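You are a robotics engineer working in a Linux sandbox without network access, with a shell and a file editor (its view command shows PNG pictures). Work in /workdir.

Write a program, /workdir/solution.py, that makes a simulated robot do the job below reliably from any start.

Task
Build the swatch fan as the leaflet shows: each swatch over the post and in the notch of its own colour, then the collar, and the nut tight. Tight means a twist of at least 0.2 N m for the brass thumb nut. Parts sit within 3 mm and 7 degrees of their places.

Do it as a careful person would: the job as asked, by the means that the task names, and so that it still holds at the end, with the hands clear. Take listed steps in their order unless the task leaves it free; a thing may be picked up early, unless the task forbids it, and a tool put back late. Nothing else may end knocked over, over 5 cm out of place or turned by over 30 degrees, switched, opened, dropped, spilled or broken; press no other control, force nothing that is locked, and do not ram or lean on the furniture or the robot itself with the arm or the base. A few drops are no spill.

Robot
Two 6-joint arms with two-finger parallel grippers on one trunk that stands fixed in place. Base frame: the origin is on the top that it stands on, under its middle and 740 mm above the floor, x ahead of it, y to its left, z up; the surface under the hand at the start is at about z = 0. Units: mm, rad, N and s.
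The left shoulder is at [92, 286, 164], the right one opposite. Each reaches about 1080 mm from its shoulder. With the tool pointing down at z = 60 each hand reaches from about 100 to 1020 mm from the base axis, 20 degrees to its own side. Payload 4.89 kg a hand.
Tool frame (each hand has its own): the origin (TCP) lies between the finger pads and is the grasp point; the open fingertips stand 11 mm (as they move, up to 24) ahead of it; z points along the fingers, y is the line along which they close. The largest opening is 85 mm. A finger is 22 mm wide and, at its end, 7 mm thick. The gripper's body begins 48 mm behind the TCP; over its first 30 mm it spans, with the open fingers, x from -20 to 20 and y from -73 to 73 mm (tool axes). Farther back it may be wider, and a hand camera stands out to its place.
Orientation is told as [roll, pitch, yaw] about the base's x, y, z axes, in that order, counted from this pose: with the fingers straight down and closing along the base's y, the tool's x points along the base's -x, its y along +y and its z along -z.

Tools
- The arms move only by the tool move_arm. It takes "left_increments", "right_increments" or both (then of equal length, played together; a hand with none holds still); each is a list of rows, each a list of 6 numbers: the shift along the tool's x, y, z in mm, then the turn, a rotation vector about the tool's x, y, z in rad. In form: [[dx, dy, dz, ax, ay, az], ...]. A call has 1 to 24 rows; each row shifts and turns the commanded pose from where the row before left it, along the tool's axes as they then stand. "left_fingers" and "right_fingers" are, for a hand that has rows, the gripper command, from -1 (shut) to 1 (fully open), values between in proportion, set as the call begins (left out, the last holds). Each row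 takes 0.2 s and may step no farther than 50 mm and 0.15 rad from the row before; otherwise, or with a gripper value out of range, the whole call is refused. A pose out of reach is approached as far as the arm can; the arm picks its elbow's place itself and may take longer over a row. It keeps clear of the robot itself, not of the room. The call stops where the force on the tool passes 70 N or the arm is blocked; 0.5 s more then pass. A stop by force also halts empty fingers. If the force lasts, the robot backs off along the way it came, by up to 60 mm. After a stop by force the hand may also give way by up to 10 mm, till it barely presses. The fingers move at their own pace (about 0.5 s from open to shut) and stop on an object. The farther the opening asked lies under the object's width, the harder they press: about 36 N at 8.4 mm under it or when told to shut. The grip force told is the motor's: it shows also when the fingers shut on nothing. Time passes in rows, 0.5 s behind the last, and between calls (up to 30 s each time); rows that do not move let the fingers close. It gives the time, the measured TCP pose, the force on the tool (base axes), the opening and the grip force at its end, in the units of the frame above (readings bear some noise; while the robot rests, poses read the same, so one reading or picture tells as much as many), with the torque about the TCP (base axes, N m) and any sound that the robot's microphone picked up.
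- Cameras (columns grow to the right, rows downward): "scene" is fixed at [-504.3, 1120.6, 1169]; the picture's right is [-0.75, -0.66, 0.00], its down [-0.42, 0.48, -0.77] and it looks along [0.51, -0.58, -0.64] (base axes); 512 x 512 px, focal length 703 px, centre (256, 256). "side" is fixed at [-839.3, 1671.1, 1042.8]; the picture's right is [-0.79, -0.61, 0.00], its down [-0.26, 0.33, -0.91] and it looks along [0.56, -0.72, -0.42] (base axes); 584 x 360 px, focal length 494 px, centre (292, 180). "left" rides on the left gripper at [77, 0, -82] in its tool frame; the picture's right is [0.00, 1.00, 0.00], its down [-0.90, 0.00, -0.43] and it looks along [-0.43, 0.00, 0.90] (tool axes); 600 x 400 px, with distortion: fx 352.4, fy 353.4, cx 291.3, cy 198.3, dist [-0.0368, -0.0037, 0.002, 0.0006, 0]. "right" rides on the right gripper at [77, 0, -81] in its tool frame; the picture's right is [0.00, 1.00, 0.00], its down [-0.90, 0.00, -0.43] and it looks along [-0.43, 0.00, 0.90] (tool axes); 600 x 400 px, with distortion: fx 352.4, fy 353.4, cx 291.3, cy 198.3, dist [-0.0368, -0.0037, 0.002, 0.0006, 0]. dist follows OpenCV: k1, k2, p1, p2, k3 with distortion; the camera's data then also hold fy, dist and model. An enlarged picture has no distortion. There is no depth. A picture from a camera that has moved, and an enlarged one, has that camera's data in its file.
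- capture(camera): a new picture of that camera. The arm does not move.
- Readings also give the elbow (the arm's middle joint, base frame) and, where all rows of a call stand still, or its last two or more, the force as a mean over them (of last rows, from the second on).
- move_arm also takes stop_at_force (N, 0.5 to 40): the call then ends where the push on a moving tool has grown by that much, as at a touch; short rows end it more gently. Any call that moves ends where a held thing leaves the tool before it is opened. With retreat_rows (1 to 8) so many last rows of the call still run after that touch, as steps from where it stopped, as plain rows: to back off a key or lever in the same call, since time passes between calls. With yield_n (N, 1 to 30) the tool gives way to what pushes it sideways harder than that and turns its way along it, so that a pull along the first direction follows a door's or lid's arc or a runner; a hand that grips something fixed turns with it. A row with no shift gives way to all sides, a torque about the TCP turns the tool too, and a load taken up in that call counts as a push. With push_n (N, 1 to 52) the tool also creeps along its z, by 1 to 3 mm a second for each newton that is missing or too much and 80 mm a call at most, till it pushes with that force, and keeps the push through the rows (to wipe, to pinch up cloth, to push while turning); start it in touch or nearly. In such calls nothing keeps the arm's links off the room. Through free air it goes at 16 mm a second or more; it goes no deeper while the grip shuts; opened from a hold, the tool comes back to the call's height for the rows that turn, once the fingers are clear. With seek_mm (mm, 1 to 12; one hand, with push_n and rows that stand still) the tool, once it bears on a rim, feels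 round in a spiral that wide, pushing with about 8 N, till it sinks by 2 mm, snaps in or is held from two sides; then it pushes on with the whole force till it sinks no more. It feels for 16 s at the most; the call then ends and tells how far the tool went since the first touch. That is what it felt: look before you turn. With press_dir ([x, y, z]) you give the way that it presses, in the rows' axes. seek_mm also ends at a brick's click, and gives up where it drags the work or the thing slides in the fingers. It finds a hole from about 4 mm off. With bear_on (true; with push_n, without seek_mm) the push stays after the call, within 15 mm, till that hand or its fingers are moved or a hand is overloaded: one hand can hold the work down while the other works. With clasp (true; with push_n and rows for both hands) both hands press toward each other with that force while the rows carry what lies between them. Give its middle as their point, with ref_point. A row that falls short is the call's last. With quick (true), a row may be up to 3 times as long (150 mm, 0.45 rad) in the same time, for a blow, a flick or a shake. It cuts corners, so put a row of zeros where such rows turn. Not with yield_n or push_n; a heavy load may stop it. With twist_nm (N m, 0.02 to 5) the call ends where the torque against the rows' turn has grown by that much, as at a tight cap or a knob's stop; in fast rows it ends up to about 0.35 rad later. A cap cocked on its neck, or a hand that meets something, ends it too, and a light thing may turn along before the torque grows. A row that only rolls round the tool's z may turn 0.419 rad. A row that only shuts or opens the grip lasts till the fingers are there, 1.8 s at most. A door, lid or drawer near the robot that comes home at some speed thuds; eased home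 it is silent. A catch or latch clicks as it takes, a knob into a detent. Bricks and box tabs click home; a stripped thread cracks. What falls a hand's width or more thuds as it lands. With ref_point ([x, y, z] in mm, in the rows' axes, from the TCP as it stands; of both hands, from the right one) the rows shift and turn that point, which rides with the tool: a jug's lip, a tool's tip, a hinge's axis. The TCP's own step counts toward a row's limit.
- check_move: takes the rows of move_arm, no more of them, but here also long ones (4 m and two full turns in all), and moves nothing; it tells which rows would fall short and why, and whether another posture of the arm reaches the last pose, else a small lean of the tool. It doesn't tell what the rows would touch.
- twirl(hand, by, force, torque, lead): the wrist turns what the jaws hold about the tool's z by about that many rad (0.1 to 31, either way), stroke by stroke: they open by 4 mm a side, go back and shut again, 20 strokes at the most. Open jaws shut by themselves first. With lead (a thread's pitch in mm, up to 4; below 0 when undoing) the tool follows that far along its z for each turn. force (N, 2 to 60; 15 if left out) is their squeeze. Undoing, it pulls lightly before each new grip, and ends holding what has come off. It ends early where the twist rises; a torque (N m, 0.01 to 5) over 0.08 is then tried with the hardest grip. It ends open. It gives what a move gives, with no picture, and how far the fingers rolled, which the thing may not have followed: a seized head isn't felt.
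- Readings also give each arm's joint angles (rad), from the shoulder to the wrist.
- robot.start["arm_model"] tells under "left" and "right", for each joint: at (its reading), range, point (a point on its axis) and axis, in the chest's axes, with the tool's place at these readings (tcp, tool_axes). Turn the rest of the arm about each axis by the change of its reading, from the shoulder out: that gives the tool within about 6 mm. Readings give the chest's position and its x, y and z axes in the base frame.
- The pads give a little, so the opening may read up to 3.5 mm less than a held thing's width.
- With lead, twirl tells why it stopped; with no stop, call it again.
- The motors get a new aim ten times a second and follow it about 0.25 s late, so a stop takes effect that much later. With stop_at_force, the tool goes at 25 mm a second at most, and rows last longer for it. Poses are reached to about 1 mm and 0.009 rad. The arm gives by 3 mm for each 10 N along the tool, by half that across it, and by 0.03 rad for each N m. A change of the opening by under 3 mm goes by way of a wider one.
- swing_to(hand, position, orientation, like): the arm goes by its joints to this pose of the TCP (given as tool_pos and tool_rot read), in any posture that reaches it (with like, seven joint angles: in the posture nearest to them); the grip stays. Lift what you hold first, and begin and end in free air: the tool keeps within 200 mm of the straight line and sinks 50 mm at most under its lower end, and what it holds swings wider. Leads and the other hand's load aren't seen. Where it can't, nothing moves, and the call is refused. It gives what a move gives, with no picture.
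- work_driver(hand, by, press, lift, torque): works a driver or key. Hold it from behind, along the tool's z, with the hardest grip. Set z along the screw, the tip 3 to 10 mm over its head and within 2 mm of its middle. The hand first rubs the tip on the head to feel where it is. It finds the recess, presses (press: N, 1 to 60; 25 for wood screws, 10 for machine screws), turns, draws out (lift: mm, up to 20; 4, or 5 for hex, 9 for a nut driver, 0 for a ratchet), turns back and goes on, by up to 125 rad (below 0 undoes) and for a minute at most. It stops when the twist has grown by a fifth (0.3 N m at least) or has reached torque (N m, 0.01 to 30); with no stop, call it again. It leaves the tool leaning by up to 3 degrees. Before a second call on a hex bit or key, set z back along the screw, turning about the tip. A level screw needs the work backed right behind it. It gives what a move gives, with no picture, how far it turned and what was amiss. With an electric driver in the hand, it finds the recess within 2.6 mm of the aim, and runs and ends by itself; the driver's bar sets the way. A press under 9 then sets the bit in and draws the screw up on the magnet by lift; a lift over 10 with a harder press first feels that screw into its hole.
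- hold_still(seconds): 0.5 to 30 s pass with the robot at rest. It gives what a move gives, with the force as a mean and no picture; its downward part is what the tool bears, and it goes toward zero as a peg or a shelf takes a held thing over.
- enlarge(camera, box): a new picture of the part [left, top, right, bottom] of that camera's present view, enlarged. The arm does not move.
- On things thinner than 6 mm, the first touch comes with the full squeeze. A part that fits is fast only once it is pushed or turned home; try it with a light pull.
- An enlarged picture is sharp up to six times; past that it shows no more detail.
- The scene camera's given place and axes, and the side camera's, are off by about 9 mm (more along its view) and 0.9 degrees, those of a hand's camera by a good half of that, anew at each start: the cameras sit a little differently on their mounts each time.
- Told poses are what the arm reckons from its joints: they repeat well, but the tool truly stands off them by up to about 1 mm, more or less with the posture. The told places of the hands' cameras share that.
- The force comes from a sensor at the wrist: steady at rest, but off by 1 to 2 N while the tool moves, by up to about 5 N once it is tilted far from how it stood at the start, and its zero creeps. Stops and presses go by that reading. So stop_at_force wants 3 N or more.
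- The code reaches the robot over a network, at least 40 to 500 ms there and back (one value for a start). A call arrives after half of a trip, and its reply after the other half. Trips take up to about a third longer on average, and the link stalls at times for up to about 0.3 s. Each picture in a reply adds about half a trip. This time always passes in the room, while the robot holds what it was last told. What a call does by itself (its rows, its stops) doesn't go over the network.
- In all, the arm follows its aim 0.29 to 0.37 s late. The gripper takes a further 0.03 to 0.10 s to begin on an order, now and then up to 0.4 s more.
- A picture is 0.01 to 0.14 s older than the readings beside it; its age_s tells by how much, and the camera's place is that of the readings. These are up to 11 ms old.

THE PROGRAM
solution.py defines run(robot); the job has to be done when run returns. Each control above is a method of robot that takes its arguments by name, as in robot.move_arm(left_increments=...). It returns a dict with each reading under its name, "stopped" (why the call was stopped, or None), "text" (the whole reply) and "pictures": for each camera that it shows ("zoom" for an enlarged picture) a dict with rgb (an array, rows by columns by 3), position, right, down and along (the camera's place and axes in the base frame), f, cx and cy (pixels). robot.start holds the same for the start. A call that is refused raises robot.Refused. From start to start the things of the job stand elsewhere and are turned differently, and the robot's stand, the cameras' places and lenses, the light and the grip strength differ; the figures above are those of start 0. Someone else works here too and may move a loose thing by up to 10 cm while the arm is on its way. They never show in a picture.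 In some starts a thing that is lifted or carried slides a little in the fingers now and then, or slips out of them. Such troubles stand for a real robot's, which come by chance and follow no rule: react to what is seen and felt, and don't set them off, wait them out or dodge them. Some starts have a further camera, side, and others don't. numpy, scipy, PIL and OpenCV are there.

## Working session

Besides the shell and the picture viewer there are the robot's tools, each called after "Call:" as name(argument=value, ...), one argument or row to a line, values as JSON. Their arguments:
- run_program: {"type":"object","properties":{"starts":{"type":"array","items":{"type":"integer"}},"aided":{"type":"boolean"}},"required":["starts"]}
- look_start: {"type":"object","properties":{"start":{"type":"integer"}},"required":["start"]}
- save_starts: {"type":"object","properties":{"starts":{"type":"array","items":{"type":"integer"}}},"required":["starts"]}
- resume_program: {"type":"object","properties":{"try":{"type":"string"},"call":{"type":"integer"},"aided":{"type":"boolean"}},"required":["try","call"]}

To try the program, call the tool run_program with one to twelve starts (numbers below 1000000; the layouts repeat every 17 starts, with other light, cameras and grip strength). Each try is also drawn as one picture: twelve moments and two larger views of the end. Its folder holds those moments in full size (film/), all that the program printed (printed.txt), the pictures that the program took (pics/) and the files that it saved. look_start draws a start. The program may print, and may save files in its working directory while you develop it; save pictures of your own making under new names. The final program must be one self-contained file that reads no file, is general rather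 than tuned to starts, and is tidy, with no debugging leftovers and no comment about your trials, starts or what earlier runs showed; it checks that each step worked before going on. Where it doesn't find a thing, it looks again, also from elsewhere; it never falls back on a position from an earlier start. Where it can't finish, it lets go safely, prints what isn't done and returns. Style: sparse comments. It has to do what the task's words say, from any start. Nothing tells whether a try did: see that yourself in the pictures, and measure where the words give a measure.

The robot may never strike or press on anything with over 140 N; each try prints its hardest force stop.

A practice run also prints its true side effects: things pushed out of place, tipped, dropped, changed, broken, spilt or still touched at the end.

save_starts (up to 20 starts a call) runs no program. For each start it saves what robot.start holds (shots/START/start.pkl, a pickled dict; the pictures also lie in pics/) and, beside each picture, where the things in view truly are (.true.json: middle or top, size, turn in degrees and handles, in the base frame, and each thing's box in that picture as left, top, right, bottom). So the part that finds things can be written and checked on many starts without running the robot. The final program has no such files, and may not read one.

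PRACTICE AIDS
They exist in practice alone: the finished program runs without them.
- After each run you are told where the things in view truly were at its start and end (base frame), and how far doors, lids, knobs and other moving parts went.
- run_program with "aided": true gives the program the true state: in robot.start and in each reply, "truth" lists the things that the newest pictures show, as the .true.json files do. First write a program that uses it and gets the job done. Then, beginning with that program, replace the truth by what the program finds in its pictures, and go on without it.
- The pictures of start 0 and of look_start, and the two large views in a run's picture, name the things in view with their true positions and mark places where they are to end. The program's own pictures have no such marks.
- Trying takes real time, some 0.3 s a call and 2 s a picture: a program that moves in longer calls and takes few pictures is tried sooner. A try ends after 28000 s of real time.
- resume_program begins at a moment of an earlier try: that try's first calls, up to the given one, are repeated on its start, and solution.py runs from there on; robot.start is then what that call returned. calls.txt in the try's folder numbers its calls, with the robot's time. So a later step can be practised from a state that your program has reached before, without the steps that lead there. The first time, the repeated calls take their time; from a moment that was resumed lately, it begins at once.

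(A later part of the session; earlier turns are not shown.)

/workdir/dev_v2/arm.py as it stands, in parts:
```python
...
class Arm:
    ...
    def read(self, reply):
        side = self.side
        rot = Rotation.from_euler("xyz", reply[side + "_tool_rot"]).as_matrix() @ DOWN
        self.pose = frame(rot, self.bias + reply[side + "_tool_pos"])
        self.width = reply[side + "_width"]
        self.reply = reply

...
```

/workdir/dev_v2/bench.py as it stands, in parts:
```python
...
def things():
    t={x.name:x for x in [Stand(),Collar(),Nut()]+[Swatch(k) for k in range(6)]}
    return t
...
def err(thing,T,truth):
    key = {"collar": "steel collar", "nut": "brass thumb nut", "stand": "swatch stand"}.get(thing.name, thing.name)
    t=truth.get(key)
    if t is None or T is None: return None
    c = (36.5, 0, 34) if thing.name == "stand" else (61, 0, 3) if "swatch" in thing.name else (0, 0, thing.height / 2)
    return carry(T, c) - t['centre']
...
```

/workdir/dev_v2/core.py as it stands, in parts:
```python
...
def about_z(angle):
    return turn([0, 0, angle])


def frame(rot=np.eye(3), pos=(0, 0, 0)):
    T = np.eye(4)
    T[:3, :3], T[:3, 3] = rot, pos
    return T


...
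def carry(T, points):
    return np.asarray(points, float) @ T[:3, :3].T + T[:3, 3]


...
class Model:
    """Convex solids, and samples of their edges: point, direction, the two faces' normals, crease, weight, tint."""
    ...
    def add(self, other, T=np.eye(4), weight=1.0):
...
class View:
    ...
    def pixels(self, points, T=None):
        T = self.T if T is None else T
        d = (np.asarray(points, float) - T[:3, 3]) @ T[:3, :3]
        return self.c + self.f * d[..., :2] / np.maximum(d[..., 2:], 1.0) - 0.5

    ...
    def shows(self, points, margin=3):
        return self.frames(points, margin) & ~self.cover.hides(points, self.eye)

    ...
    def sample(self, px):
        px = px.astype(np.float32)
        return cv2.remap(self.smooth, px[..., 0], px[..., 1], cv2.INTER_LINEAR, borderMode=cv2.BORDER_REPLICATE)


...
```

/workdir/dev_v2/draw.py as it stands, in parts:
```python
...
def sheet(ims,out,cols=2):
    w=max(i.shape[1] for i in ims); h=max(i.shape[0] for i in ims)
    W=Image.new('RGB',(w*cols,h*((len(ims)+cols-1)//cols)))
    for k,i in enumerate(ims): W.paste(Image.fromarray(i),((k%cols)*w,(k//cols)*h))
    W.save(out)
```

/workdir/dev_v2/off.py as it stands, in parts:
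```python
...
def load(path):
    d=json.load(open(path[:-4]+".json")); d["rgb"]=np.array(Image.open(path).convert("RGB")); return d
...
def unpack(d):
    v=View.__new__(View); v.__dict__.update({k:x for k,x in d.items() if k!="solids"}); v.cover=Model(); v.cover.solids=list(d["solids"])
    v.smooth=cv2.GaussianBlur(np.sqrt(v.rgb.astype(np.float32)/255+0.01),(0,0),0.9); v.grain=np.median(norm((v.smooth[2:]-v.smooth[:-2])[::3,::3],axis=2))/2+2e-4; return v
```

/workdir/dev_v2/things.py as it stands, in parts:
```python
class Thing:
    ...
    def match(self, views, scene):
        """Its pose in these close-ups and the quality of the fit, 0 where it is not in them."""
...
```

```bash
cd /workdir; cat dev/hooks.py dev/resume.py dev/off.py dev/bench.py dev/mock.py dev/x_drop.py dev/draw.py dev/sheet.py
```

```text
# ---- dev hooks ----
import pickle, time, traceback
from PIL import Image
exec(open("/workdir/dev/draw.py").read())
np.set_printoptions(precision=2, suppress=True, linewidth=200)
DEV = dict(n=0, truth={}, calls=0, t=0.0, job=None)
def six(T): return f"{T[:3,3]} {np.degrees(rotvec(T[:3,:3]))}"
def log(*a): print(f"[{DEV['calls']} {DEV['t']:.0f}s]", *a)
class Spy:
    def __init__(s, r): s.r = r; s.start = r.start; s.Refused = r.Refused
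    def __getattr__(s, n):
        def f(**k):
            DEV["calls"] += 1
            o = getattr(s.r, n)(**k)
            DEV["t"] = o.get("t", DEV["t"])
            if n in ("capture", "enlarge"): DEV["truth"].update({t["name"]: t for t in o.get("truth", [])})
            if o.get("stopped") and "force on the tool changed" not in o["stopped"]: log("STOP", n, o["stopped"][:200])
            if n == "check_move" and "fall short" in o["text"] and VERBOSE > 1: log("check", o["text"][:260].replace("\n", " | "))
            return o
        return f
VERBOSE = 1
def err(thing, T):
    key = {"collar": "steel collar", "nut": "brass thumb nut", "stand": "swatch stand"}.get(thing.name, thing.name)
    t = DEV["truth"].get(key)
    if t is None or T is None: return ""
    c = (36.5, 0, 34) if thing.name == "stand" else (61, 0, 3) if "swatch" in thing.name else (0, 0, thing.height / 2)
    return f"err {carry(T, c) - t['centre']}"
def save(views, items, tag):
    DEV["n"] += 1
    sheet([overlay(v, items) for v in views], f"dbg_{DEV['n']:03d}_{tag.split()[0]}.jpg", len(views))
def wrap_(cls, name):
    def deco(g):
        f = getattr(cls, name)
        setattr(cls, name, lambda *a, **k: g(f, *a, **k))
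    return deco
@wrap_(Thing, "match")
def _(f, s, views, scene):
    t0 = time.process_time(); T0 = s.T; T, q = f(s, views, scene)
    save([v.among(scene) for v in views], [(s.model, T0 if T is None else T)], s.name + f"_m{len(views)}")
    log(f"#{DEV['n']} match {s.name} x{len(views)} q={q:.2f}", six(T) if T is not None else None, err(s, T), f"cpu {time.process_time()-t0:.1f}")
    if len(views) > 1 or q < s.sure + 0.1: pickle.dump((s.name, T0, T, q, dict(DEV['truth']), {t.name: t.T for t in DEV['job'].known()}, [{k: x for k, x in v.__dict__.items() if k not in ("smooth", "tints", "cover")} | {"solids": v.cover.solids} for v in views], scene.solids), open(f"m_{DEV['n']:03d}.pkl", "wb"))
    return T, q
_near = Thing.near
def near_(s, views, T, *a, **k):
    P, q = _near(s, views, T, *a, **k)
    who = traceback.extract_stack()[-2].name
    if who in ("approach", "sight"):
        save(views, [(s.model, P)], s.name.split()[0] + "_" + who); log(f"#{DEV['n']} {who} {s.name} q={q:.2f} moved", six(inv(T) @ P))
    return P, q
Thing.near = near_
@wrap_(Job, "find")
def _(f, s, things, views):
    t0 = time.process_time(); old = [t.T for t in things]; f(s, things, views)
    log("find", len(views), "views", [(t.name, "missing" if t.T is o else err(t, t.T) or t.T[:3, 3]) for t, o in zip(things, old)], f"cpu {time.process_time()-t0:.1f}")
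@wrap_(Job, "explore")
def _(f, s):
    f(s); log("explored", [(t.name, "missing" if t.T is None else err(t, t.T) or t.T[:3, 3]) for t in [s.stand] + s.swatches], np.round(s.span), [(round(a.room), round(a.front)) for a in s.arms])
@wrap_(Arm, "find_camera")
def _(f, s):
    f(s); log("camera", s.side, round(s.camera_fit, 2), six(inv(s.nominal) @ s.camera))
@wrap_(Job, "plan")
def _(f, s, part, grips):
    t0 = time.process_time(); arm, grip = f(s, part, grips); log("plan", part.name, arm.side, six(grip @ frame(DOWN)), f"twist {arm.twist(part.T @ grip):.2f} cpu {time.process_time()-t0:.1f}"); return arm, grip
@wrap_(Arm, "play")
def _(f, s, poses, *a, **k):
    ok = f(s, poses, *a, **k); job = DEV["job"]
    if "stop_at_force" in k and s.load: log("   down", (inv(job.stand.T @ s.load.seat) @ s.pose @ s.held)[:3, 3], "free" if ok else "stop")
    elif not ok: log("   not arrived", s.side, apart(s.pose, poses[-1]) if poses else "", (s.reply["stopped"] or "")[:150])
    return ok
for cls_ in (Swatch, Washer):
    @wrap_(cls_, "sits")
    def _(f, s, off):
        ok = f(s, off)
        if norm(off[:3, 3]) < 25: log("sits", s.name, ok, six(off))
        return ok
@wrap_(Job, "set_down")
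def _(f, s, arm):
    log("set down", arm.load.name, six(arm.held)); return f(s, arm)
@wrap_(Job, "__init__")
def _(f, s, robot):
    f(s, robot); DEV["job"] = s
def dump_state(job, name):
    pickle.dump(dict(things={t.name: t.T for t in [job.stand] + job.swatches + [job.collar, job.nut]}, loose=[t.name for t in job.loose], span=job.span, homes=job.homes,
        arms=[{k: getattr(a, k) for k in ("aim", "bias", "camera", "nominal", "camera_fit", "camera_wanted", "room", "front", "white")} for a in job.arms],
        lens=[{k: x for k, x in a.lens.__dict__.items() if k in ("f", "c", "size")} for a in job.arms], active=job.arms.index(job.active), calls=DEV["calls"]), open(name, "wb"))
@wrap_(Job, "mount")
def _(f, s, part):
    log("=====", part.name); dump_state(s, f"state_{part.name.split()[0]}.pkl"); f(s, part)
    if part is s.nut: dump_state(s, "state_screw.pkl")
@wrap_(Arm, "twirl")
def _(f, s, *a):
    r = f(s, *a); log("twirl", s.side, s.reply.get("fingers rolled"), s.reply.get("strokes"), s.reply["stopped"], f"twist {s.twist(s.pose):.2f}"); return r
@wrap_(Arm, "wrench")
def _(f, s, *a):
    c = DEV["calls"]; r = f(s, *a); log("wrench", a, round(r, 3), "calls", DEV["calls"] - c); return r
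@wrap_(Job, "pick")
def _(f, s, part):
    f(s, part); log("   holding", s.active.width, "grip N", s.active.reply[s.active.side + "_gripper_force"])
@wrap_(Job, "review")
def _(f, s):
    old = Thing.resembles
    def res(t, views, T):
        if t is not s.stand: log("review", t.name, likeness(views, t.probes, np.r_[T[:3, 3], Rotation.from_matrix(T[:3, :3]).as_euler("ZYX")][None]))
        return old(t, views, T)
    Thing.resembles = res; f(s)
_run = run
def run(robot):
    import builtins, io
    out, real = open("log.txt", "w"), builtins.print
    def quiet(*a, **k):
        real(*a, **k, file=out); out.flush()
        if not str(a[0]).startswith("["): real(f"[{DEV['calls']}]", *a, **k)
    globals()["print"] = quiet
    _run(Spy(robot)); log("end; cpu", round(time.process_time()))
_fit = fit
def fit(views, model, *a, **k):
    T, q = _fit(views, model, *a, **k)
    if traceback.extract_stack()[-2].name in ("sight", "inspect"): log(f"   {traceback.extract_stack()[-2].name} stand fit q={q:.2f}", six(T))
    return T, q


def restore(robot, state, start):
    """A Job as it was at a saved state of an earlier try."""
    S = pickle.load(open(state, "rb")); first = pickle.load(open(f"/workdir/shots/{start % 17}/start.pkl", "rb"))
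    robot = Spy(robot); now = robot.r.start
    robot.start = {**first, **{k: v for k, v in now.items() if k not in ("pictures", "arm_model")}}
    job = Job(robot); DEV["calls"] = S["calls"]; DEV["n"] = 500
    for t in [job.stand] + job.loose: t.T = S["things"][t.name]
    for t in list(job.loose):
        if t.name not in S["loose"]: job.loose.remove(t); job.stand.take(t)
    job.span, job.homes, job.active = S["span"], S["homes"], job.arms[S["active"]]
    for a, d, l in zip(job.arms, S["arms"], S["lens"]):
        a.__dict__.update(d); a.lens.__dict__.update(l); a.read(robot.start)
    return robot, job
import json,pickle
for f in ("core","arm","parts","things","job","draw"): exec(open(f"/workdir/dev/{f}.py").read())
np.set_printoptions(precision=2, suppress=True, linewidth=160)
def load(path):
    d=json.load(open(path[:-4]+".json")); d["rgb"]=np.array(Image.open(path).convert("RGB")); return d
import glob
def survey(s):
    A=pickle.load(open(glob.glob(f"/workdir/runs/02[12]_start{s}/survey.pkl")[0],"rb")); V=[]; truth={}
    for a in A:
        v=View(a["pic"],a["mount"]); v.cover=Model().add(hand_model(a["width"]),a["pose"]); v.side=a["side"]; V.append(v)
        truth.update({t["name"]:t for t in a["truth"]})
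    return V,truth
def truth_pose(t):
    c=np.array(t["centre"]); R=about_z(math.radians(t["yaw"]+90))
    if t["name"]=="swatch stand": return frame(R,c-36.5*R[:,0]-[0,0,34])
    if t["name"].endswith("swatch"): return frame(R,c-61*R[:,0]-[0,0,3])
    return frame(R,c-[0,0,t["size"][2]/2])
def unpack(d):
    v=View.__new__(View); v.__dict__.update({k:x for k,x in d.items() if k!="solids"}); v.cover=Model(); v.cover.solids=list(d["solids"])
    v.smooth=cv2.GaussianBlur(np.sqrt(v.rgb.astype(np.float32)/255+0.01),(0,0),0.9); v.grain=np.median(norm((v.smooth[2:]-v.smooth[:-2])[::3,::3],axis=2))/2+2e-4; return v
import sys,time
exec(open('/workdir/dev/off.py').read())
def things():
    t={x.name:x for x in [Stand(),Collar(),Nut()]+[Swatch(k) for k in range(6)]}
    return t
def six(T): return f"{T[:3,3]} {np.degrees(rotvec(T[:3,:3]))}"
def case(path):
    name,T0,T,q,truth,known,views,solids=pickle.load(open(path,'rb'))
    th=things(); 
    for n,x in th.items():
        if n in known: x.T=known[n]
    for n,x in th.items():
        if n not in known and n not in ('stand',name) and 'swatch' in n and all((COLOURS[k]+' swatch') not in known for k in range(COLOURS.index(n.split()[0]))): th['stand'].take(x)
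    thing=th[name]; thing.T=T0
    scene=Model()
    for n,x in th.items():
        if n in known and n!=name: scene.add(x.model,x.T,0)
    return thing,[unpack(v) for v in views],scene,truth,T,q
def err(thing,T,truth):
    key = {"collar": "steel collar", "nut": "brass thumb nut", "stand": "swatch stand"}.get(thing.name, thing.name)
    t=truth.get(key)
    if t is None or T is None: return None
    c = (36.5, 0, 34) if thing.name == "stand" else (61, 0, 3) if "swatch" in thing.name else (0, 0, thing.height / 2)
    return carry(T, c) - t['centre']
if __name__=="__main__":
    pat=sys.argv[1]; which=sys.argv[2] if len(sys.argv)>2 else ''; ims=[]
    for p in sorted(glob.glob(pat)):
        thing,V,scene,truth,Told,qold=case(p)
        if which not in thing.name or (len(V)<2 and '-1' not in sys.argv): continue
        t0=time.process_time(); T,q=thing.match(V,scene)
        print(p[5:],thing.name,len(V),f"q {qold:.2f}->{q:.2f}",'err',err(thing,Told,truth),'->',err(thing,T,truth),np.degrees(rotvec(T[:3,:3]@about_z(-yaw_of(T[:3,:3]))))[:2] if T is not None else None,f"{time.process_time()-t0:.1f}s",flush=True)
        if T is not None: ims+=[overlay(v.among(scene),[(thing.model,T)]) for v in V]
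    for i in range(0,len(ims),12): sheet(ims[i:i+12],f'/tmp/b{i//12}.jpg',4)
exec(open('/workdir/dev/off.py').read())
class Fake:
    class Refused(Exception): pass
    def __init__(s, start): s.start=start
    def check_move(s, **k): return dict(text="")
def job_for(l):
    job=Job(Fake(pickle.load(open(f'/workdir/shots/{l}/start.pkl','rb'))))
    def play(a):
        def f(poses,*x,**k):
            if poses: a.aim=a.pose=poses[-1]
            return True
        return f
    for a in job.arms: a.play=play(a); a.ready=lambda:None; a.look=(lambda a:lambda *x:(a.side[0],a.aim[:3,3].round().tolist()))(a)
    return job
def fill(job,l):
    V,truth=survey(l+17)
    for t in [job.stand]+job.loose:
        key={"collar":"steel collar","nut":"brass thumb nut","stand":"swatch stand"}.get(t.name,t.name); t.T=truth_pose(truth[key])
    job.bound()
if __name__=="__main__":
  for l in range(17):
    job=job_for(l); job.draw_back()
    print(l,[a.aim[:3,3].round().tolist() for a in job.arms],job.look_over(-200),job.look_over(200))
    fill(job,l)
    low,high=job.span
    print("   ",[(round(a.room),round(a.front)) for a in job.arms],[len(job.look_over(y,ac)) for ac,ys in ((0,[low+130,high-130]),(1,[(low+high)/2,low+50,high-50])) for y in ys])
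    out=[]
    for t in [job.stand]+job.loose:
        try:
            a=job.face(t); v=type("V",(),{})(); v.eye=(a.aim@a.camera)[:3,3]; b=job.face(t,v); m=t.points().mean(0)
            o=f"{a.side[0]}{b.side[0]}{math.degrees(math.acos(unit(v.eye-m)@unit((b.aim@b.camera)[:3,3]-m))):.0f}"
        except Setback as e: o="NOVIEW"
        if t is not job.stand:
            try:
                a,g=job.plan(t,t.grips()); o+=f" {a.side[0]}{g[0,3]:.0f}{'f' if g[0,0]>0 and t in job.swatches else ''}{'' if job.seat_yaws(a,t,inv(g)) else ' RELAY'}{' lean' if abs(g[2,2])<.99 else ''}"
            except Setback as e: o+=" NOPLAN"
        out.append(o)
    print("   ",out)


def run(robot):
    robot = Spy(robot); job = Job(robot); rng = np.random.default_rng(int(abs(robot.start["left_tool_pos"][0]) * 10))
    job.draw_back(); job.explore(); job.locate(job.stand)
    keep = []
    def pack(v): return {k: x for k, x in v.__dict__.items() if k not in ("smooth", "tints", "cover")} | {"solids": v.cover.solids}
    if abs(job.stand.T[0, 3] - 315) < 8 and abs(job.stand.T[1, 3] + 22) < 8:
        red = job.swatches[0]; job.locate(red); arm = job.active; shape = []
        for yaw, pitch in ((0, 0.44), (0, 0), (0, -0.45), (0.8, 0), (1.57, 0.2), (1.57, -0.2), (1.57, -0.55), (2.5, 0), (-2.5, 0), (-1.57, 0), (-1.57, -0.5), (-0.8, -0.3)):
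            rot = tool_rot(yaw, pitch); sight = arm.camera[:3, 3] + 215 * unit(arm.camera[:3, :3] @ [0, -0.2, 1])
            T = frame(rot, carry(red.T, (80, 0, 2)) - rot @ sight)
            if T[2, 3] > 62 and arm.reach_any([T]):
                shape.append([pack(arm.look(carry(red.T, pts), m)) for pts, m in (([(95, 0, 2), (133, 0, 2)], 8), ([(-11, 0, 0), (133, 0, 0)], 8))])
        pickle.dump((shape, red.T), open("shape.pkl", "wb"))
    dropped = []
    for k, part in enumerate(job.swatches + [job.collar, job.nut]):
        try:
            job.locate(part); job.pick(part); arm = job.active
            yaw = job.seat_yaw(arm, part, arm.held); T = job.way_in(part, arm.held, yaw or 0.0)[0]
            if k % 2: T = frame(tool_rot(0), [job.homes[0][0, 3] - 40, part.T[1, 3], 95])
            arm.travel(T)
            if k in (1, 2, 3, 7):
                roll = dict([(1, 1.2), (2, 0.7), (3, 1.45), (7, 1.2)])[k] * -arm.out
                R = shifted(frame(turn([roll, 0, 0]) @ T[:3, :3], T[:3, 3]), 20 * UP)
                if k != 2 and arm.can([R]): arm.move([R])
                elif k == 2: arm.move([T @ nudge([0, 0, -10, 0.5, 0, 0])])
            arm.load = None; arm.fingers(60); arm.play([T], rest=4); arm.rise(UP); arm.fingers(85)
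            key = {"collar": "steel collar", "nut": "brass thumb nut"}.get(part.name, part.name)
            DEV["truth"].pop(key, None); target = T[:3, 3] * [1, 1, 0] + [0, 0, 15]
            arm.reach_any(arm.viewpoints(target)); wide = [arm.look()]
            if key not in DEV["truth"]: wide += job.look_over(T[1, 3])
            t = DEV["truth"][key]; part.T = frame(about_z(math.radians(t["yaw"] + 90)), t["centre"]) @ frame(pos=-part.outline.mean(0))
            views = []
            for i in range(3):
                arm = job.face(part, views[-1] if views else None); views.append(arm.look(part.points(), 25))
            log(part.name, t, "from", T[:3, 3])
            keep.append((part.name, t, job.stand.T, [pack(v) for v in wide], [pack(v) for v in views]))
            sheet([overlay(v, []) for v in views], f"drop_{k}.jpg", 3); part.T = None
            pickle.dump(keep, open("drops.pkl", "wb"))
        except (Setback, KeyError) as e:
            log("setback", part.name, repr(e)); job.active.load = None; job.active.fingers(85); job.active.rise(UP)
import numpy as np, cv2
from PIL import Image
def overlay(view, items, gamma=0.7, color=(0,255,0)):
    im=(255*(view.rgb/255.)**gamma).astype(np.uint8).copy()
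    for model,T in items:
        e=model.visible((np.linalg.inv(T)@np.r_[view.eye,1])[:3])
        P=e[:,:3]@T[:3,:3].T+T[:3,3]
        if not len(P): continue
        P=P[view.shows(P)]
        for u,v in view.pixels(P): cv2.circle(im,(int(round(u*16)),int(round(v*16))),12,color,-1,cv2.LINE_AA,4)
    return im
def sheet(ims,out,cols=2):
    w=max(i.shape[1] for i in ims); h=max(i.shape[0] for i in ims)
    W=Image.new('RGB',(w*cols,h*((len(ims)+cols-1)//cols)))
    for k,i in enumerate(ims): W.paste(Image.fromarray(i),((k%cols)*w,(k//cols)*h))
    W.save(out)
import sys
from PIL import Image
out, cols, *fs = sys.argv[1:]
cols=int(cols)
ims=[Image.open(f).convert('RGB') for f in fs]
w=max(i.width for i in ims); h=max(i.height for i in ims)
W=Image.new('RGB',(w*cols,h*((len(ims)+cols-1)//cols)))
for k,i in enumerate(ims): W.paste(i,((k%cols)*w,(k//cols)*h))
W.save(out)
```

```bash
cd /workdir; grep -h "explored" runs/033_*/log.txt runs/029_*/log.txt | cut -c1-520; grep -h "STOP" runs/033_start14/log.txt | cut -c1-200 | sort | uniq -c | sort -rn | head; grep -h holding runs/033_start14/log.txt runs/033_start2/log.txt | head -30; ls runs/*/m_*.pkl | wc -l; ls runs/*/drops.pkl; df -h /workdir | tail -1
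```

```text
[26 30s] explored [('stand', 'err [ 0.01  3.5  -5.98]'), ('red swatch', 'err [-0.27 -0.45  0.47]'), ('orange swatch', 'err [-2.11  0.63 -2.72]'), ('yellow swatch', 'err [-3.45  1.97  0.8 ]'), ('green swatch', 'err [-1.07 -0.46  0.4 ]'), ('blue swatch', 'err [-1.51  2.65  1.  ]'), ('purple swatch', 'err [-1.99  3.03 -0.8 ]')] [-335.  286.] [(366, 451), (145, 451)]
[26 30s] explored [('stand', 'err [ 2.24 -0.53  0.17]'), ('red swatch', 'err [-1.08 -2.29  1.27]'), ('orange swatch', 'err [-1.73 -0.84  1.04]'), ('yellow swatch', 'err [-1.13 -1.41 -2.51]'), ('green swatch', 'err [-1.76 -2.53  0.87]'), ('blue swatch', 'err [-2.81  1.94 -2.22]'), ('purple swatch', 'err [-2.83  0.21 -2.95]')] [-276.  346.] [(425, 423), (86, 423)]
[46 72s] explored [('stand', 'err [-0.08 -3.22 -4.48]'), ('red swatch', 'err [1.06 0.54 0.71]'), ('orange swatch', 'err [ 1.12  0.11 -2.6 ]'), ('yellow swatch', 'err [ 0.99 -1.24 -1.  ]'), ('green swatch', 'err [ 2.27  0.58 -2.34]'), ('blue swatch', 'err [2.48 0.74 0.91]'), ('purple swatch', 'err [ 1.33 -0.22 -0.59]')] [-1004.  -377.] [(45, 490), (814, 490)]
[26 34s] explored [('stand', 'err [ 0.01 -4.04 -5.96]'), ('red swatch', 'err [ 0.64 -0.61  1.53]'), ('orange swatch', 'err [-1.61  0.41 -2.85]'), ('yellow swatch', 'err [0.83 0.28 1.77]'), ('green swatch', 'err [-2.07  0.3   0.12]'), ('blue swatch', 'err [2.18 0.8  0.42]'), ('purple swatch', 'err [-2.28 -1.21 -0.18]')] [-284.  342.] [(422, 515), (93, 515)]
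      1 [93 156s] STOP move_arm stopped in row 8 (right hand): the held thing left the tool; the commanded pose is now the measured one
      1 [460 852s] STOP move_arm stopped in row 14 (left hand): the held thing left the tool; the commanded pose is now the measured one
      1 [302 549s] STOP move_arm stopped in row 14 (left hand): the held thing left the tool; the commanded pose is now the measured one
[58 96s]    holding 12.0 grip N 31.7
[136 241s]    holding 12.0 grip N 31.3
[189 342s]    holding 12.0 grip N 31.8
[241 445s]    holding 12.0 grip N 31.8
[300 546s]    holding 12.0 grip N 31.5
[339 611s]    holding 12.0 grip N 32.0
[387 707s]    holding 12.0 grip N 32.2
[458 848s]    holding 12.0 grip N 32.0
[484 893s]    holding 12.0 grip N 31.9
[68 135s]    holding 12.0 grip N 27.9
[105 212s]    holding 12.0 grip N 28.2
[142 286s]    holding 12.0 grip N 27.6
[177 354s]    holding 12.0 grip N 28.0
[211 416s]    holding 12.0 grip N 27.4
[243 476s]    holding 12.0 grip N 28.0
283
runs/032_start11/drops.pkl
runs/032_start12/drops.pkl
runs/032_start3/drops.pkl
runs/032_start5/drops.pkl
/dev/vda        252G  3.2G   79G   4% /
```

```bash
cd /workdir; cat > /tmp/gl.py <<'E'
exec(open('/workdir/dev/bench.py').read().split('if __name__')[0])
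import os
rows=[]
for p in sorted(glob.glob('runs/0[23]*/m_*.pkl')):
    try: name,T0,T,q,truth,known,views,solids=pickle.load(open(p,'rb'))
    except Exception as e: continue
    if 'swatch' not in name or len(views)<2 or T is None or q<0.45: continue
    t=truth.get(name,{})
    rows.append((p,name,T,[unpack(v) for v in views],t.get('tilt')))
for p in sorted(glob.glob('runs/032*/drops.pkl')):
    for name,t,S,wide,zoom in pickle.load(open(p,'rb')):
        if 'swatch' not in name: continue
        th=things()[name]; V=[unpack(v) for v in zoom]
        th.T=frame(about_z(math.radians(t["yaw"] + 90)), t["centre"]) @ frame(pos=-th.outline.mean(0))
        T,q=th.match(V[:2],Model().add(things()['stand'].model,S,0))
        print(p,name,t.get('tilt'),t.get('foot_top_z'),round(q,2),err(th,T,{name:t}))
        if T is not None and q>0.4: rows.append((p,name,T,V,t.get('tilt')))
out=[]
for p,name,T,V,tilt in rows:
    g=np.dstack([*np.meshgrid(np.arange(90,138,0.4),np.arange(-12,12,0.4)),np.full((60,120),3.0)])
    pat=[]
    for v in V:
        px=v.pixels(carry(T,g.reshape(-1,3))).reshape(60,120,2).astype(np.float32)
        pat.append(cv2.remap(v.rgb,px[...,0],px[...,1],cv2.INTER_LINEAR))
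    out.append((p,name,T,tilt,pat))
pickle.dump(out,open('/tmp/nails.pkl','wb'))
pickle.dump([(p,name,T,[{k: x for k, x in v.__dict__.items() if k not in ("smooth", "tints", "cover")} | {"solids": v.cover.solids} for v in V],tilt) for p,name,T,V,tilt in rows],open('/tmp/nailviews.pkl','wb'))
print(len(out))
ims=[]
for i,(p,name,T,tilt,pat) in enumerate(out):
    im=np.vstack(pat[:2]).copy(); cv2.putText(im,f"{i} {tilt}",(0,10),0,0.4,(255,255,255)); ims.append(im)
sheet(ims,'/tmp/nails.png',13)
E
python3 /tmp/gl.py
```

```text
runs/032_start11/drops.pkl red swatch 12 [6.0, 43.0] 0.86 [-0.28  0.11 -1.09]
runs/032_start11/drops.pkl yellow swatch 124 [-2.0, 67.0] 0.28 [ -0.52  -0.88 -14.07]
runs/032_start11/drops.pkl green swatch 7 [6.0, 29.0] 0.78 [-0.14  0.42 -2.39]
runs/032_start11/drops.pkl blue swatch 23 [0.0, 62.0] 0.89 [ 0.24  0.99 -0.33]
runs/032_start11/drops.pkl purple swatch 7 [6.0, 29.0] 0.78 [ 0.15  0.5  -3.19]
runs/032_start12/drops.pkl red swatch 13 [6.0, 46.0] 0.9 [-0.76  1.04 -0.1 ]
runs/032_start12/drops.pkl orange swatch 0 [15.0, 22.0] 0.93 [-0.42  0.6  -1.34]
runs/032_start12/drops.pkl yellow swatch 158 [2.0, 60.0] 0.86 [0.21 0.83 0.58]
runs/032_start12/drops.pkl green swatch 0 [15.0, 22.0] 0.89 [-1.05  0.72 -1.34]
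runs/032_start12/drops.pkl blue swatch 25 [6.0, 73.0] 0.87 [-0.11  0.29 -1.3 ]
runs/032_start12/drops.pkl purple swatch 0 [15.0, 22.0] 0.92 [-0.19  1.17 -1.07]
runs/032_start3/drops.pkl red swatch 168 [-3.0, 34.0] 0.71 [-0.79  0.17  2.36]
runs/032_start3/drops.pkl orange swatch 5 [6.0, 26.0] 0.99 [ 0.58 -0.9  -2.59]
runs/032_start3/drops.pkl yellow swatch 19 [-1.0, 53.0] 0.8 [0.49 0.39 0.95]
runs/032_start3/drops.pkl green swatch 5 [6.0, 25.0] 0.96 [ 0.92 -0.07 -2.71]
runs/032_start3/drops.pkl blue swatch 154 [3.0, 72.0] 0.86 [1.18 1.01 2.39]
runs/032_start3/drops.pkl purple swatch 5 [6.0, 26.0] 0.97 [ 0.19 -0.2  -2.29]
runs/032_start5/drops.pkl orange swatch 6 [6.0, 28.0] 0.98 [-0.5   0.78 -1.76]
runs/032_start5/drops.pkl yellow swatch 33 [2.0, 66.0] 0.87 [ 0.47 -0.05 -2.13]
runs/032_start5/drops.pkl green swatch 6 [6.0, 28.0] 0.97 [-0.05  0.23 -2.48]
runs/032_start5/drops.pkl blue swatch 21 [15.0, 72.0] 0.87 [-0.19  0.04 -2.32]
runs/032_start5/drops.pkl purple swatch 2 [13.0, 23.0] 0.76 [-0.37  0.93 -2.52]
116
```

View /tmp/nails.png

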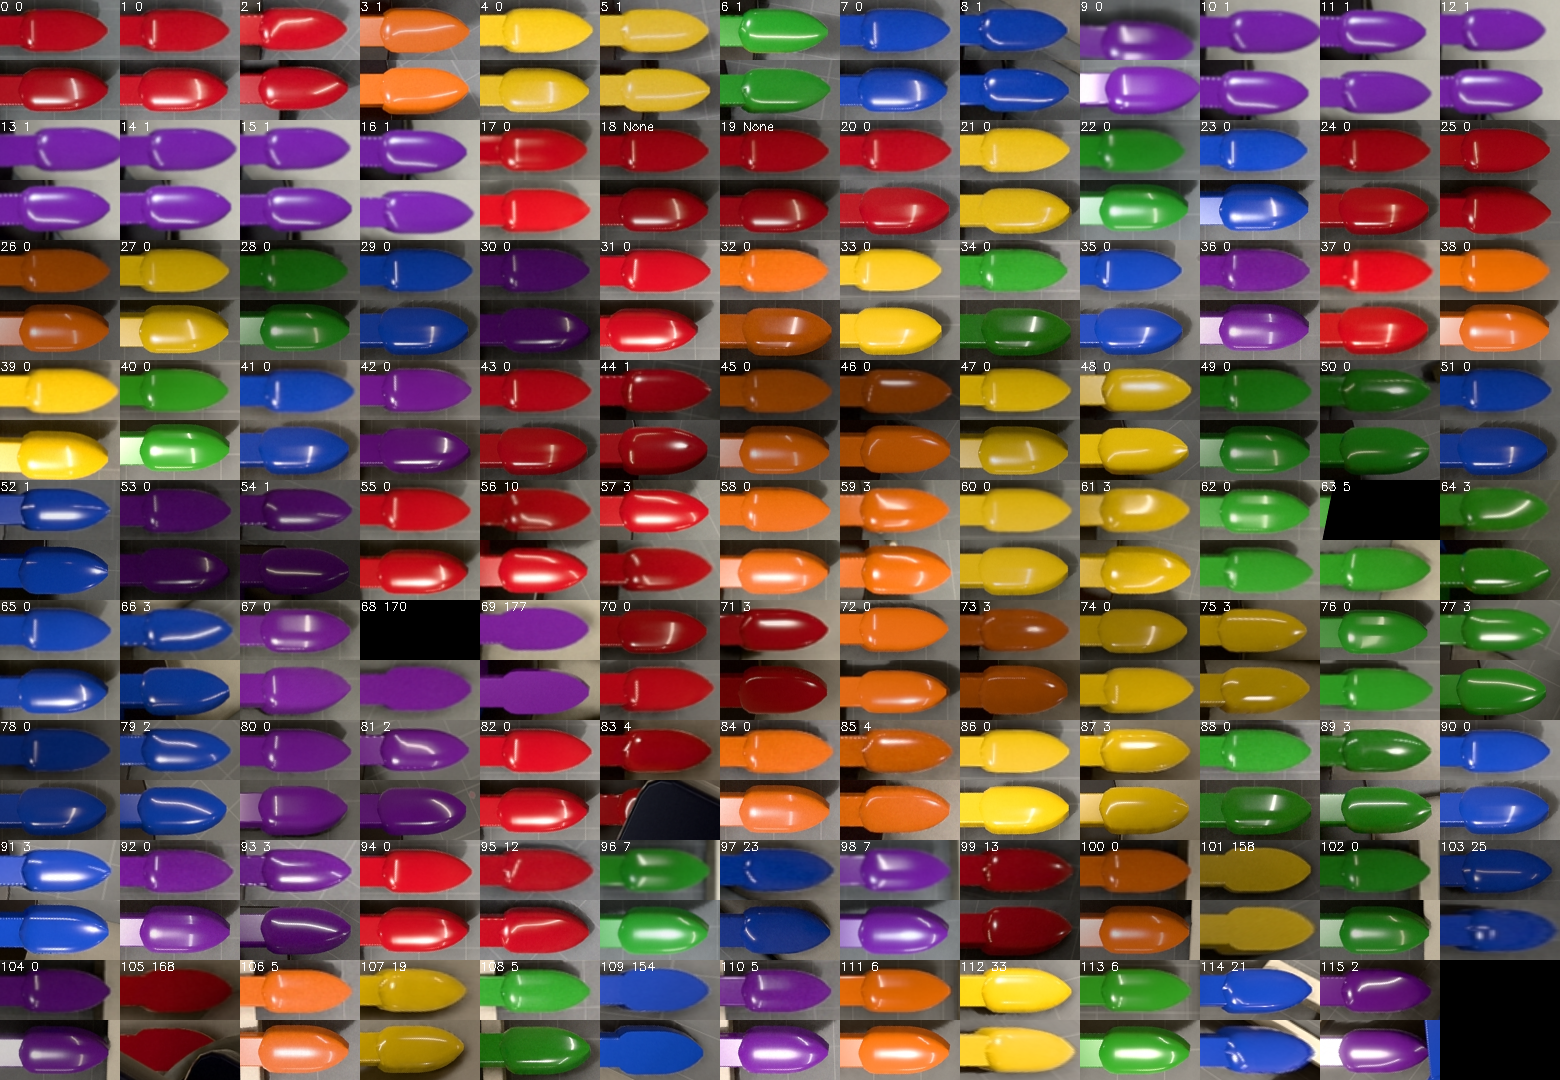

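```bash
cd /workdir; cat > /tmp/gl2.py <<'E'
exec(open('/workdir/dev/off.py').read())
rows=pickle.load(open('/tmp/nailviews.pkl','rb'))
def gloss(v,T):
    x,y=np.meshgrid(np.arange(88,140,0.5),np.arange(-14,14,0.5))
    points=carry(T,np.dstack([x,y,np.full(x.shape,3.0)]))
    patch=v.sample(v.pixels(points)).min(2)
    ridge=cv2.morphologyEx(patch,cv2.MORPH_TOPHAT,np.ones((11,11)))
    inside=(abs(y)<6)&(x>99)&(x+1.5*abs(y)<130)
    ok=v.shows(points[inside])
    r=ridge[inside][ok]
    return (np.sort(r)[-6] if len(r)>300 else np.nan), v.grain
res=[]
for i,(p,name,T,V,tilt) in enumerate(rows):
    g=[gloss(unpack(v),T) for v in V]
    res.append((np.nanmax([a for a,_ in g[:2]]),i,name,tilt,np.round([a for a,_ in g],3),np.round([b for _,b in g],4)))
for r in sorted(res,key=lambda r:r[0])[:22]: print(r)
allv=sorted((a,r[1]) for r in res if not (r[3] or 0)>90 for a in r[4] if a==a); print([(round(float(a),3),i) for a,i in allv[:15]])
E
python3 /tmp/gl2.py 2>&1 | sed 's/np.float..//g'
```

```text
((0.014924169), 109, 'blue swatch', 154, array([0.01, 0.01, 0.01], dtype=float32), array([0., 0., 0.], dtype=float32))
((0.014945268630981445), 68, 'purple swatch', 170, array([ nan, 0.01]), array([0., 0.], dtype=float32))
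((0.020033717), 69, 'purple swatch', 177, array([0.01, 0.02], dtype=float32), array([0., 0.], dtype=float32))
((0.04112579), 101, 'yellow swatch', 158, array([0.04, 0.02, 0.04], dtype=float32), array([0., 0., 0.], dtype=float32))
((0.28685707), 5, 'yellow swatch', 1, array([0.29, 0.29], dtype=float32), array([0., 0.], dtype=float32))
((0.31939167), 106, 'orange swatch', 5, array([0.29, 0.32, 0.29], dtype=float32), array([0., 0., 0.], dtype=float32))
((0.3200175), 105, 'red swatch', 168, array([0.02, 0.32, 0.24], dtype=float32), array([0., 0., 0.], dtype=float32))
((0.32586294), 4, 'yellow swatch', 0, array([0.29, 0.33], dtype=float32), array([0., 0.], dtype=float32))
((0.34437308), 60, 'yellow swatch', 0, array([0.24, 0.34], dtype=float32), array([0., 0.], dtype=float32))
((0.35502023), 3, 'orange swatch', 1, array([0.35, 0.35], dtype=float32), array([0., 0.], dtype=float32))
((0.3571717), 33, 'yellow swatch', 0, array([0.25, 0.36], dtype=float32), array([0., 0.], dtype=float32))
((0.36025834), 22, 'green swatch', 0, array([0.36, 0.35], dtype=float32), array([0., 0.], dtype=float32))
((0.3654285), 98, 'purple swatch', 7, array([0.36, 0.37, 0.35], dtype=float32), array([0., 0., 0.], dtype=float32))
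((0.37648517), 86, 'yellow swatch', 0, array([0.26, 0.38], dtype=float32), array([0., 0.], dtype=float32))
((0.38225478), 110, 'purple swatch', 5, array([0.37, 0.38, 0.37], dtype=float32), array([0., 0., 0.], dtype=float32))
((0.38903484), 84, 'orange swatch', 0, array([0.39, 0.38], dtype=float32), array([0., 0.], dtype=float32))
((0.39710903), 92, 'purple swatch', 0, array([0.38, 0.4 ], dtype=float32), array([0., 0.], dtype=float32))
((0.39880857), 36, 'purple swatch', 0, array([0.4 , 0.39], dtype=float32), array([0., 0.], dtype=float32))
((0.40079802), 9, 'purple swatch', 0, array([0.28, 0.4 ], dtype=float32), array([0., 0.], dtype=float32))
((0.4055679440498352), 63, 'green swatch', 5, array([ nan, 0.41]), array([0., 0.], dtype=float32))
((0.40734422), 40, 'green swatch', 0, array([0.41, 0.41], dtype=float32), array([0., 0.], dtype=float32))
((0.40802097), 28, 'green swatch', 0, array([0.35, 0.41], dtype=float32), array([0., 0.], dtype=float32))
[(0.244, 60), (0.249, 112), (0.25, 33), (0.257, 86), (0.281, 9), (0.286, 5), (0.287, 5), (0.291, 106), (0.294, 4), (0.294, 106), (0.3, 21), (0.304, 103), (0.315, 11), (0.319, 106), (0.321, 108)]
```

```bash
cd /workdir; cat > /tmp/d.py <<'E'
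import pickle,glob
for p in sorted(glob.glob('runs/032*/drops.pkl')):
    for name,t,S,wide,zoom in pickle.load(open(p,'rb')):
        if 'swatch' not in name: print(p,name,t, S[:3,3].round())
E
python3 /tmp/d.py; grep -h -i "setback" runs/032_*/log.txt | cut -c1-200; cat dev/x_reach.py | head -60
```

```text
runs/032_start11/drops.pkl collar {'name': 'steel collar', 'centre': [294.0, 62.0, 10.0], 'size': [22.0, 22.0, 8.0], 'yaw': 104.0, 'tilt': 180, 'foot_top_z': [6.0, 14.0]} [267.  -1.   4.]
runs/032_start11/drops.pkl nut {'name': 'brass thumb nut', 'centre': [273.0, -211.0, 13.0], 'size': [26.0, 26.0, 13.0], 'yaw': -126.0, 'tilt': 0, 'foot_top_z': [6.0, 19.0]} [267.  -1.   4.]
runs/032_start12/drops.pkl collar {'name': 'steel collar', 'centre': [371.0, -53.0, 10.0], 'size': [22.0, 22.0, 8.0], 'yaw': -7.0, 'tilt': 180, 'foot_top_z': [6.0, 14.0]} [315. -20.   5.]
runs/032_start12/drops.pkl nut {'name': 'brass thumb nut', 'centre': [234.0, -173.0, 13.0], 'size': [26.0, 26.0, 13.0], 'yaw': -45.0, 'tilt': 0, 'foot_top_z': [6.0, 19.0]} [315. -20.   5.]
runs/032_start3/drops.pkl collar {'name': 'steel collar', 'centre': [278.0, -117.0, 10.0], 'size': [22.0, 22.0, 8.0], 'yaw': 98.0, 'tilt': 180, 'foot_top_z': [6.0, 14.0]} [202. -52.   4.]
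runs/032_start3/drops.pkl nut {'name': 'brass thumb nut', 'centre': [286.0, -331.0, 13.0], 'size': [26.0, 26.0, 13.0], 'yaw': -135.0, 'tilt': 0, 'foot_top_z': [6.0, 19.0]} [202. -52.   4.]
runs/032_start5/drops.pkl collar {'name': 'steel collar', 'centre': [377.0, -65.0, 10.0], 'size': [22.0, 22.0, 8.0], 'yaw': 125.0, 'tilt': 0, 'foot_top_z': [6.0, 14.0]} [323.  14.   4.]


def run(robot):
    import json
    job = Job(robot)
    truth = {t["name"]: t for t in robot.start["truth"]}
    job.draw_back()
    L, R = job.arms; L.room = 500
    layout = 14 if truth["swatch stand"]["centre"][0] < 95 else 7 if truth["swatch stand"]["centre"][0] < 130 else 12
    if layout != 12:
        S = frame(turn(np.radians([0.7, -3.2, -23.3])), [53.3, 219.6, 1.5])
        if layout == 7:
            t = truth["swatch stand"]; Rz = about_z(math.radians(t["yaw"] + 90)); S = frame(Rz, np.array(t["centre"]) - 36.5 * Rz[:, 0] - [0, 0, 34])
        job.stand.T = S
        print(S)
        print(robot.start["arm_model"]["left"]["range"])
        for heading in (0.5, 1.3, 1.8, 2.3, None):
            arm = R if heading else L
            if heading:
                T = frame(tool_rot(heading), np.r_[(L.base + 400 * about_z(heading - math.asin(SIDEWAYS / 400))[:, 0])[:2], 250])
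                if not L.play([T]): print("left cannot", heading); continue
            else:
                for h in (1.8, 1.3, 0.5): L.play([frame(tool_rot(h), np.r_[(L.base + 400 * about_z(h - math.asin(SIDEWAYS / 400))[:, 0])[:2], 250])])
            print("HEADING", heading)
            for part in job.swatches + [job.collar]:
                part.T = np.eye(4); out = []
                for grip, cost in part.grips([0.0]):
                    if part is job.collar and abs(round(yaw_of(grip[:3, :3] @ DOWN) / (math.pi / 6))) % 2: continue
                    if grip[0, 3] in (42, 20, 54) or (part is not job.collar and grip[0, 0] > 0): continue
                    way = job.way_in(part, inv(grip), 0.0)
                    r = robot.check_move(**{arm.side + "_increments": arm.rows(arm.route(arm.aim, way[0]) + way[1:], 2000, math.pi)})["text"]
                    out.append(f"tw {arm.twist(way[0]):.1f} " + "".join("m" if arm.reaches(T) else "-" for T in way) + (" ok" if "fall short" not in r else r[r.index("short:") + 6:][:75].replace("the arm would meet", "")))
                print("  ", part.name, out)
        return
    keep = []
    def snap(arm, pts, tag):
        v = arm.look(pts, 8); keep.append((tag, {k: x for k, x in v.__dict__.items() if k not in ("smooth", "tints", "cover")}, R.pose.copy()))
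    for a in job.arms: a.front = 440
    R.room = 100; job.bound = lambda t: None
    for a, y in ((L, 200), (R, -200)):
        job.use(a); a.reach_any([frame(tool_rot(0), [330, y, 280])]); a.ready(); a.ready()
    red = job.swatches[0]; t = truth["red swatch"]; Rz = about_z(math.radians(t["yaw"] + 90)); red.T = frame(Rz, np.array(t["centre"]) - 61 * Rz[:, 0] - [0, 0, 3])
    job.stand.T = frame(pos=[297, 10, 6])
    job.inspect(red)
    arm = job.approach(red, [(g, c) for g, c in red.grips([0.0]) if g[0, 3] == 30 and g[0, 0] < 0]); held = inv(arm.pose) @ red.T; arm.fingers(0); arm.rise(UP)
    job.use(R)
    for roll in (0.0, 1.2, -1.2):
        P = frame(about_z(math.pi / 2) @ turn([roll, 0, 0]), [280, -110, 190])
        if not R.can([P @ inv(held)]): print("cannot", roll); continue
        R.move([P @ inv(held)])
        nail = carry(P, [(92, 0, 2), (135, 0, 2)])
        for yaw, pitch in ((-1.57, 0.0), (-1.57, 0.6), (-1.57, 1.1), (-0.8, 0.6), (-0.8, 1.1), (-0.3, 1.1), (-0.3, 0.5), (-2.3, 0.6)):
            rot = tool_rot(yaw, pitch); sight = L.camera[:3, 3] + 210 * unit(L.camera[:3, :3] @ [0, -0.22, 1])
            T = frame(rot, nail.mean(0) - rot @ sight)
            if T[2, 3] < 296 and "fall short" not in robot.check_move(left_increments=L.rows([T], 2000, math.pi))["text"]:
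                L.play([T], rest=3); L.look(); snap(L, nail, f"{roll} {yaw} {pitch} nail"); snap(L, carry(P, [(-11, 0, 0), (133, 0, 0)]), f"{roll} {yaw} {pitch} all")
            else: print("no view", roll, yaw, pitch, T[:3, 3])
        L.park()
    pickle.dump((keep, held), open("nail.pkl", "wb"))grep: runs/032_*/log.txt: No such file or directory
```

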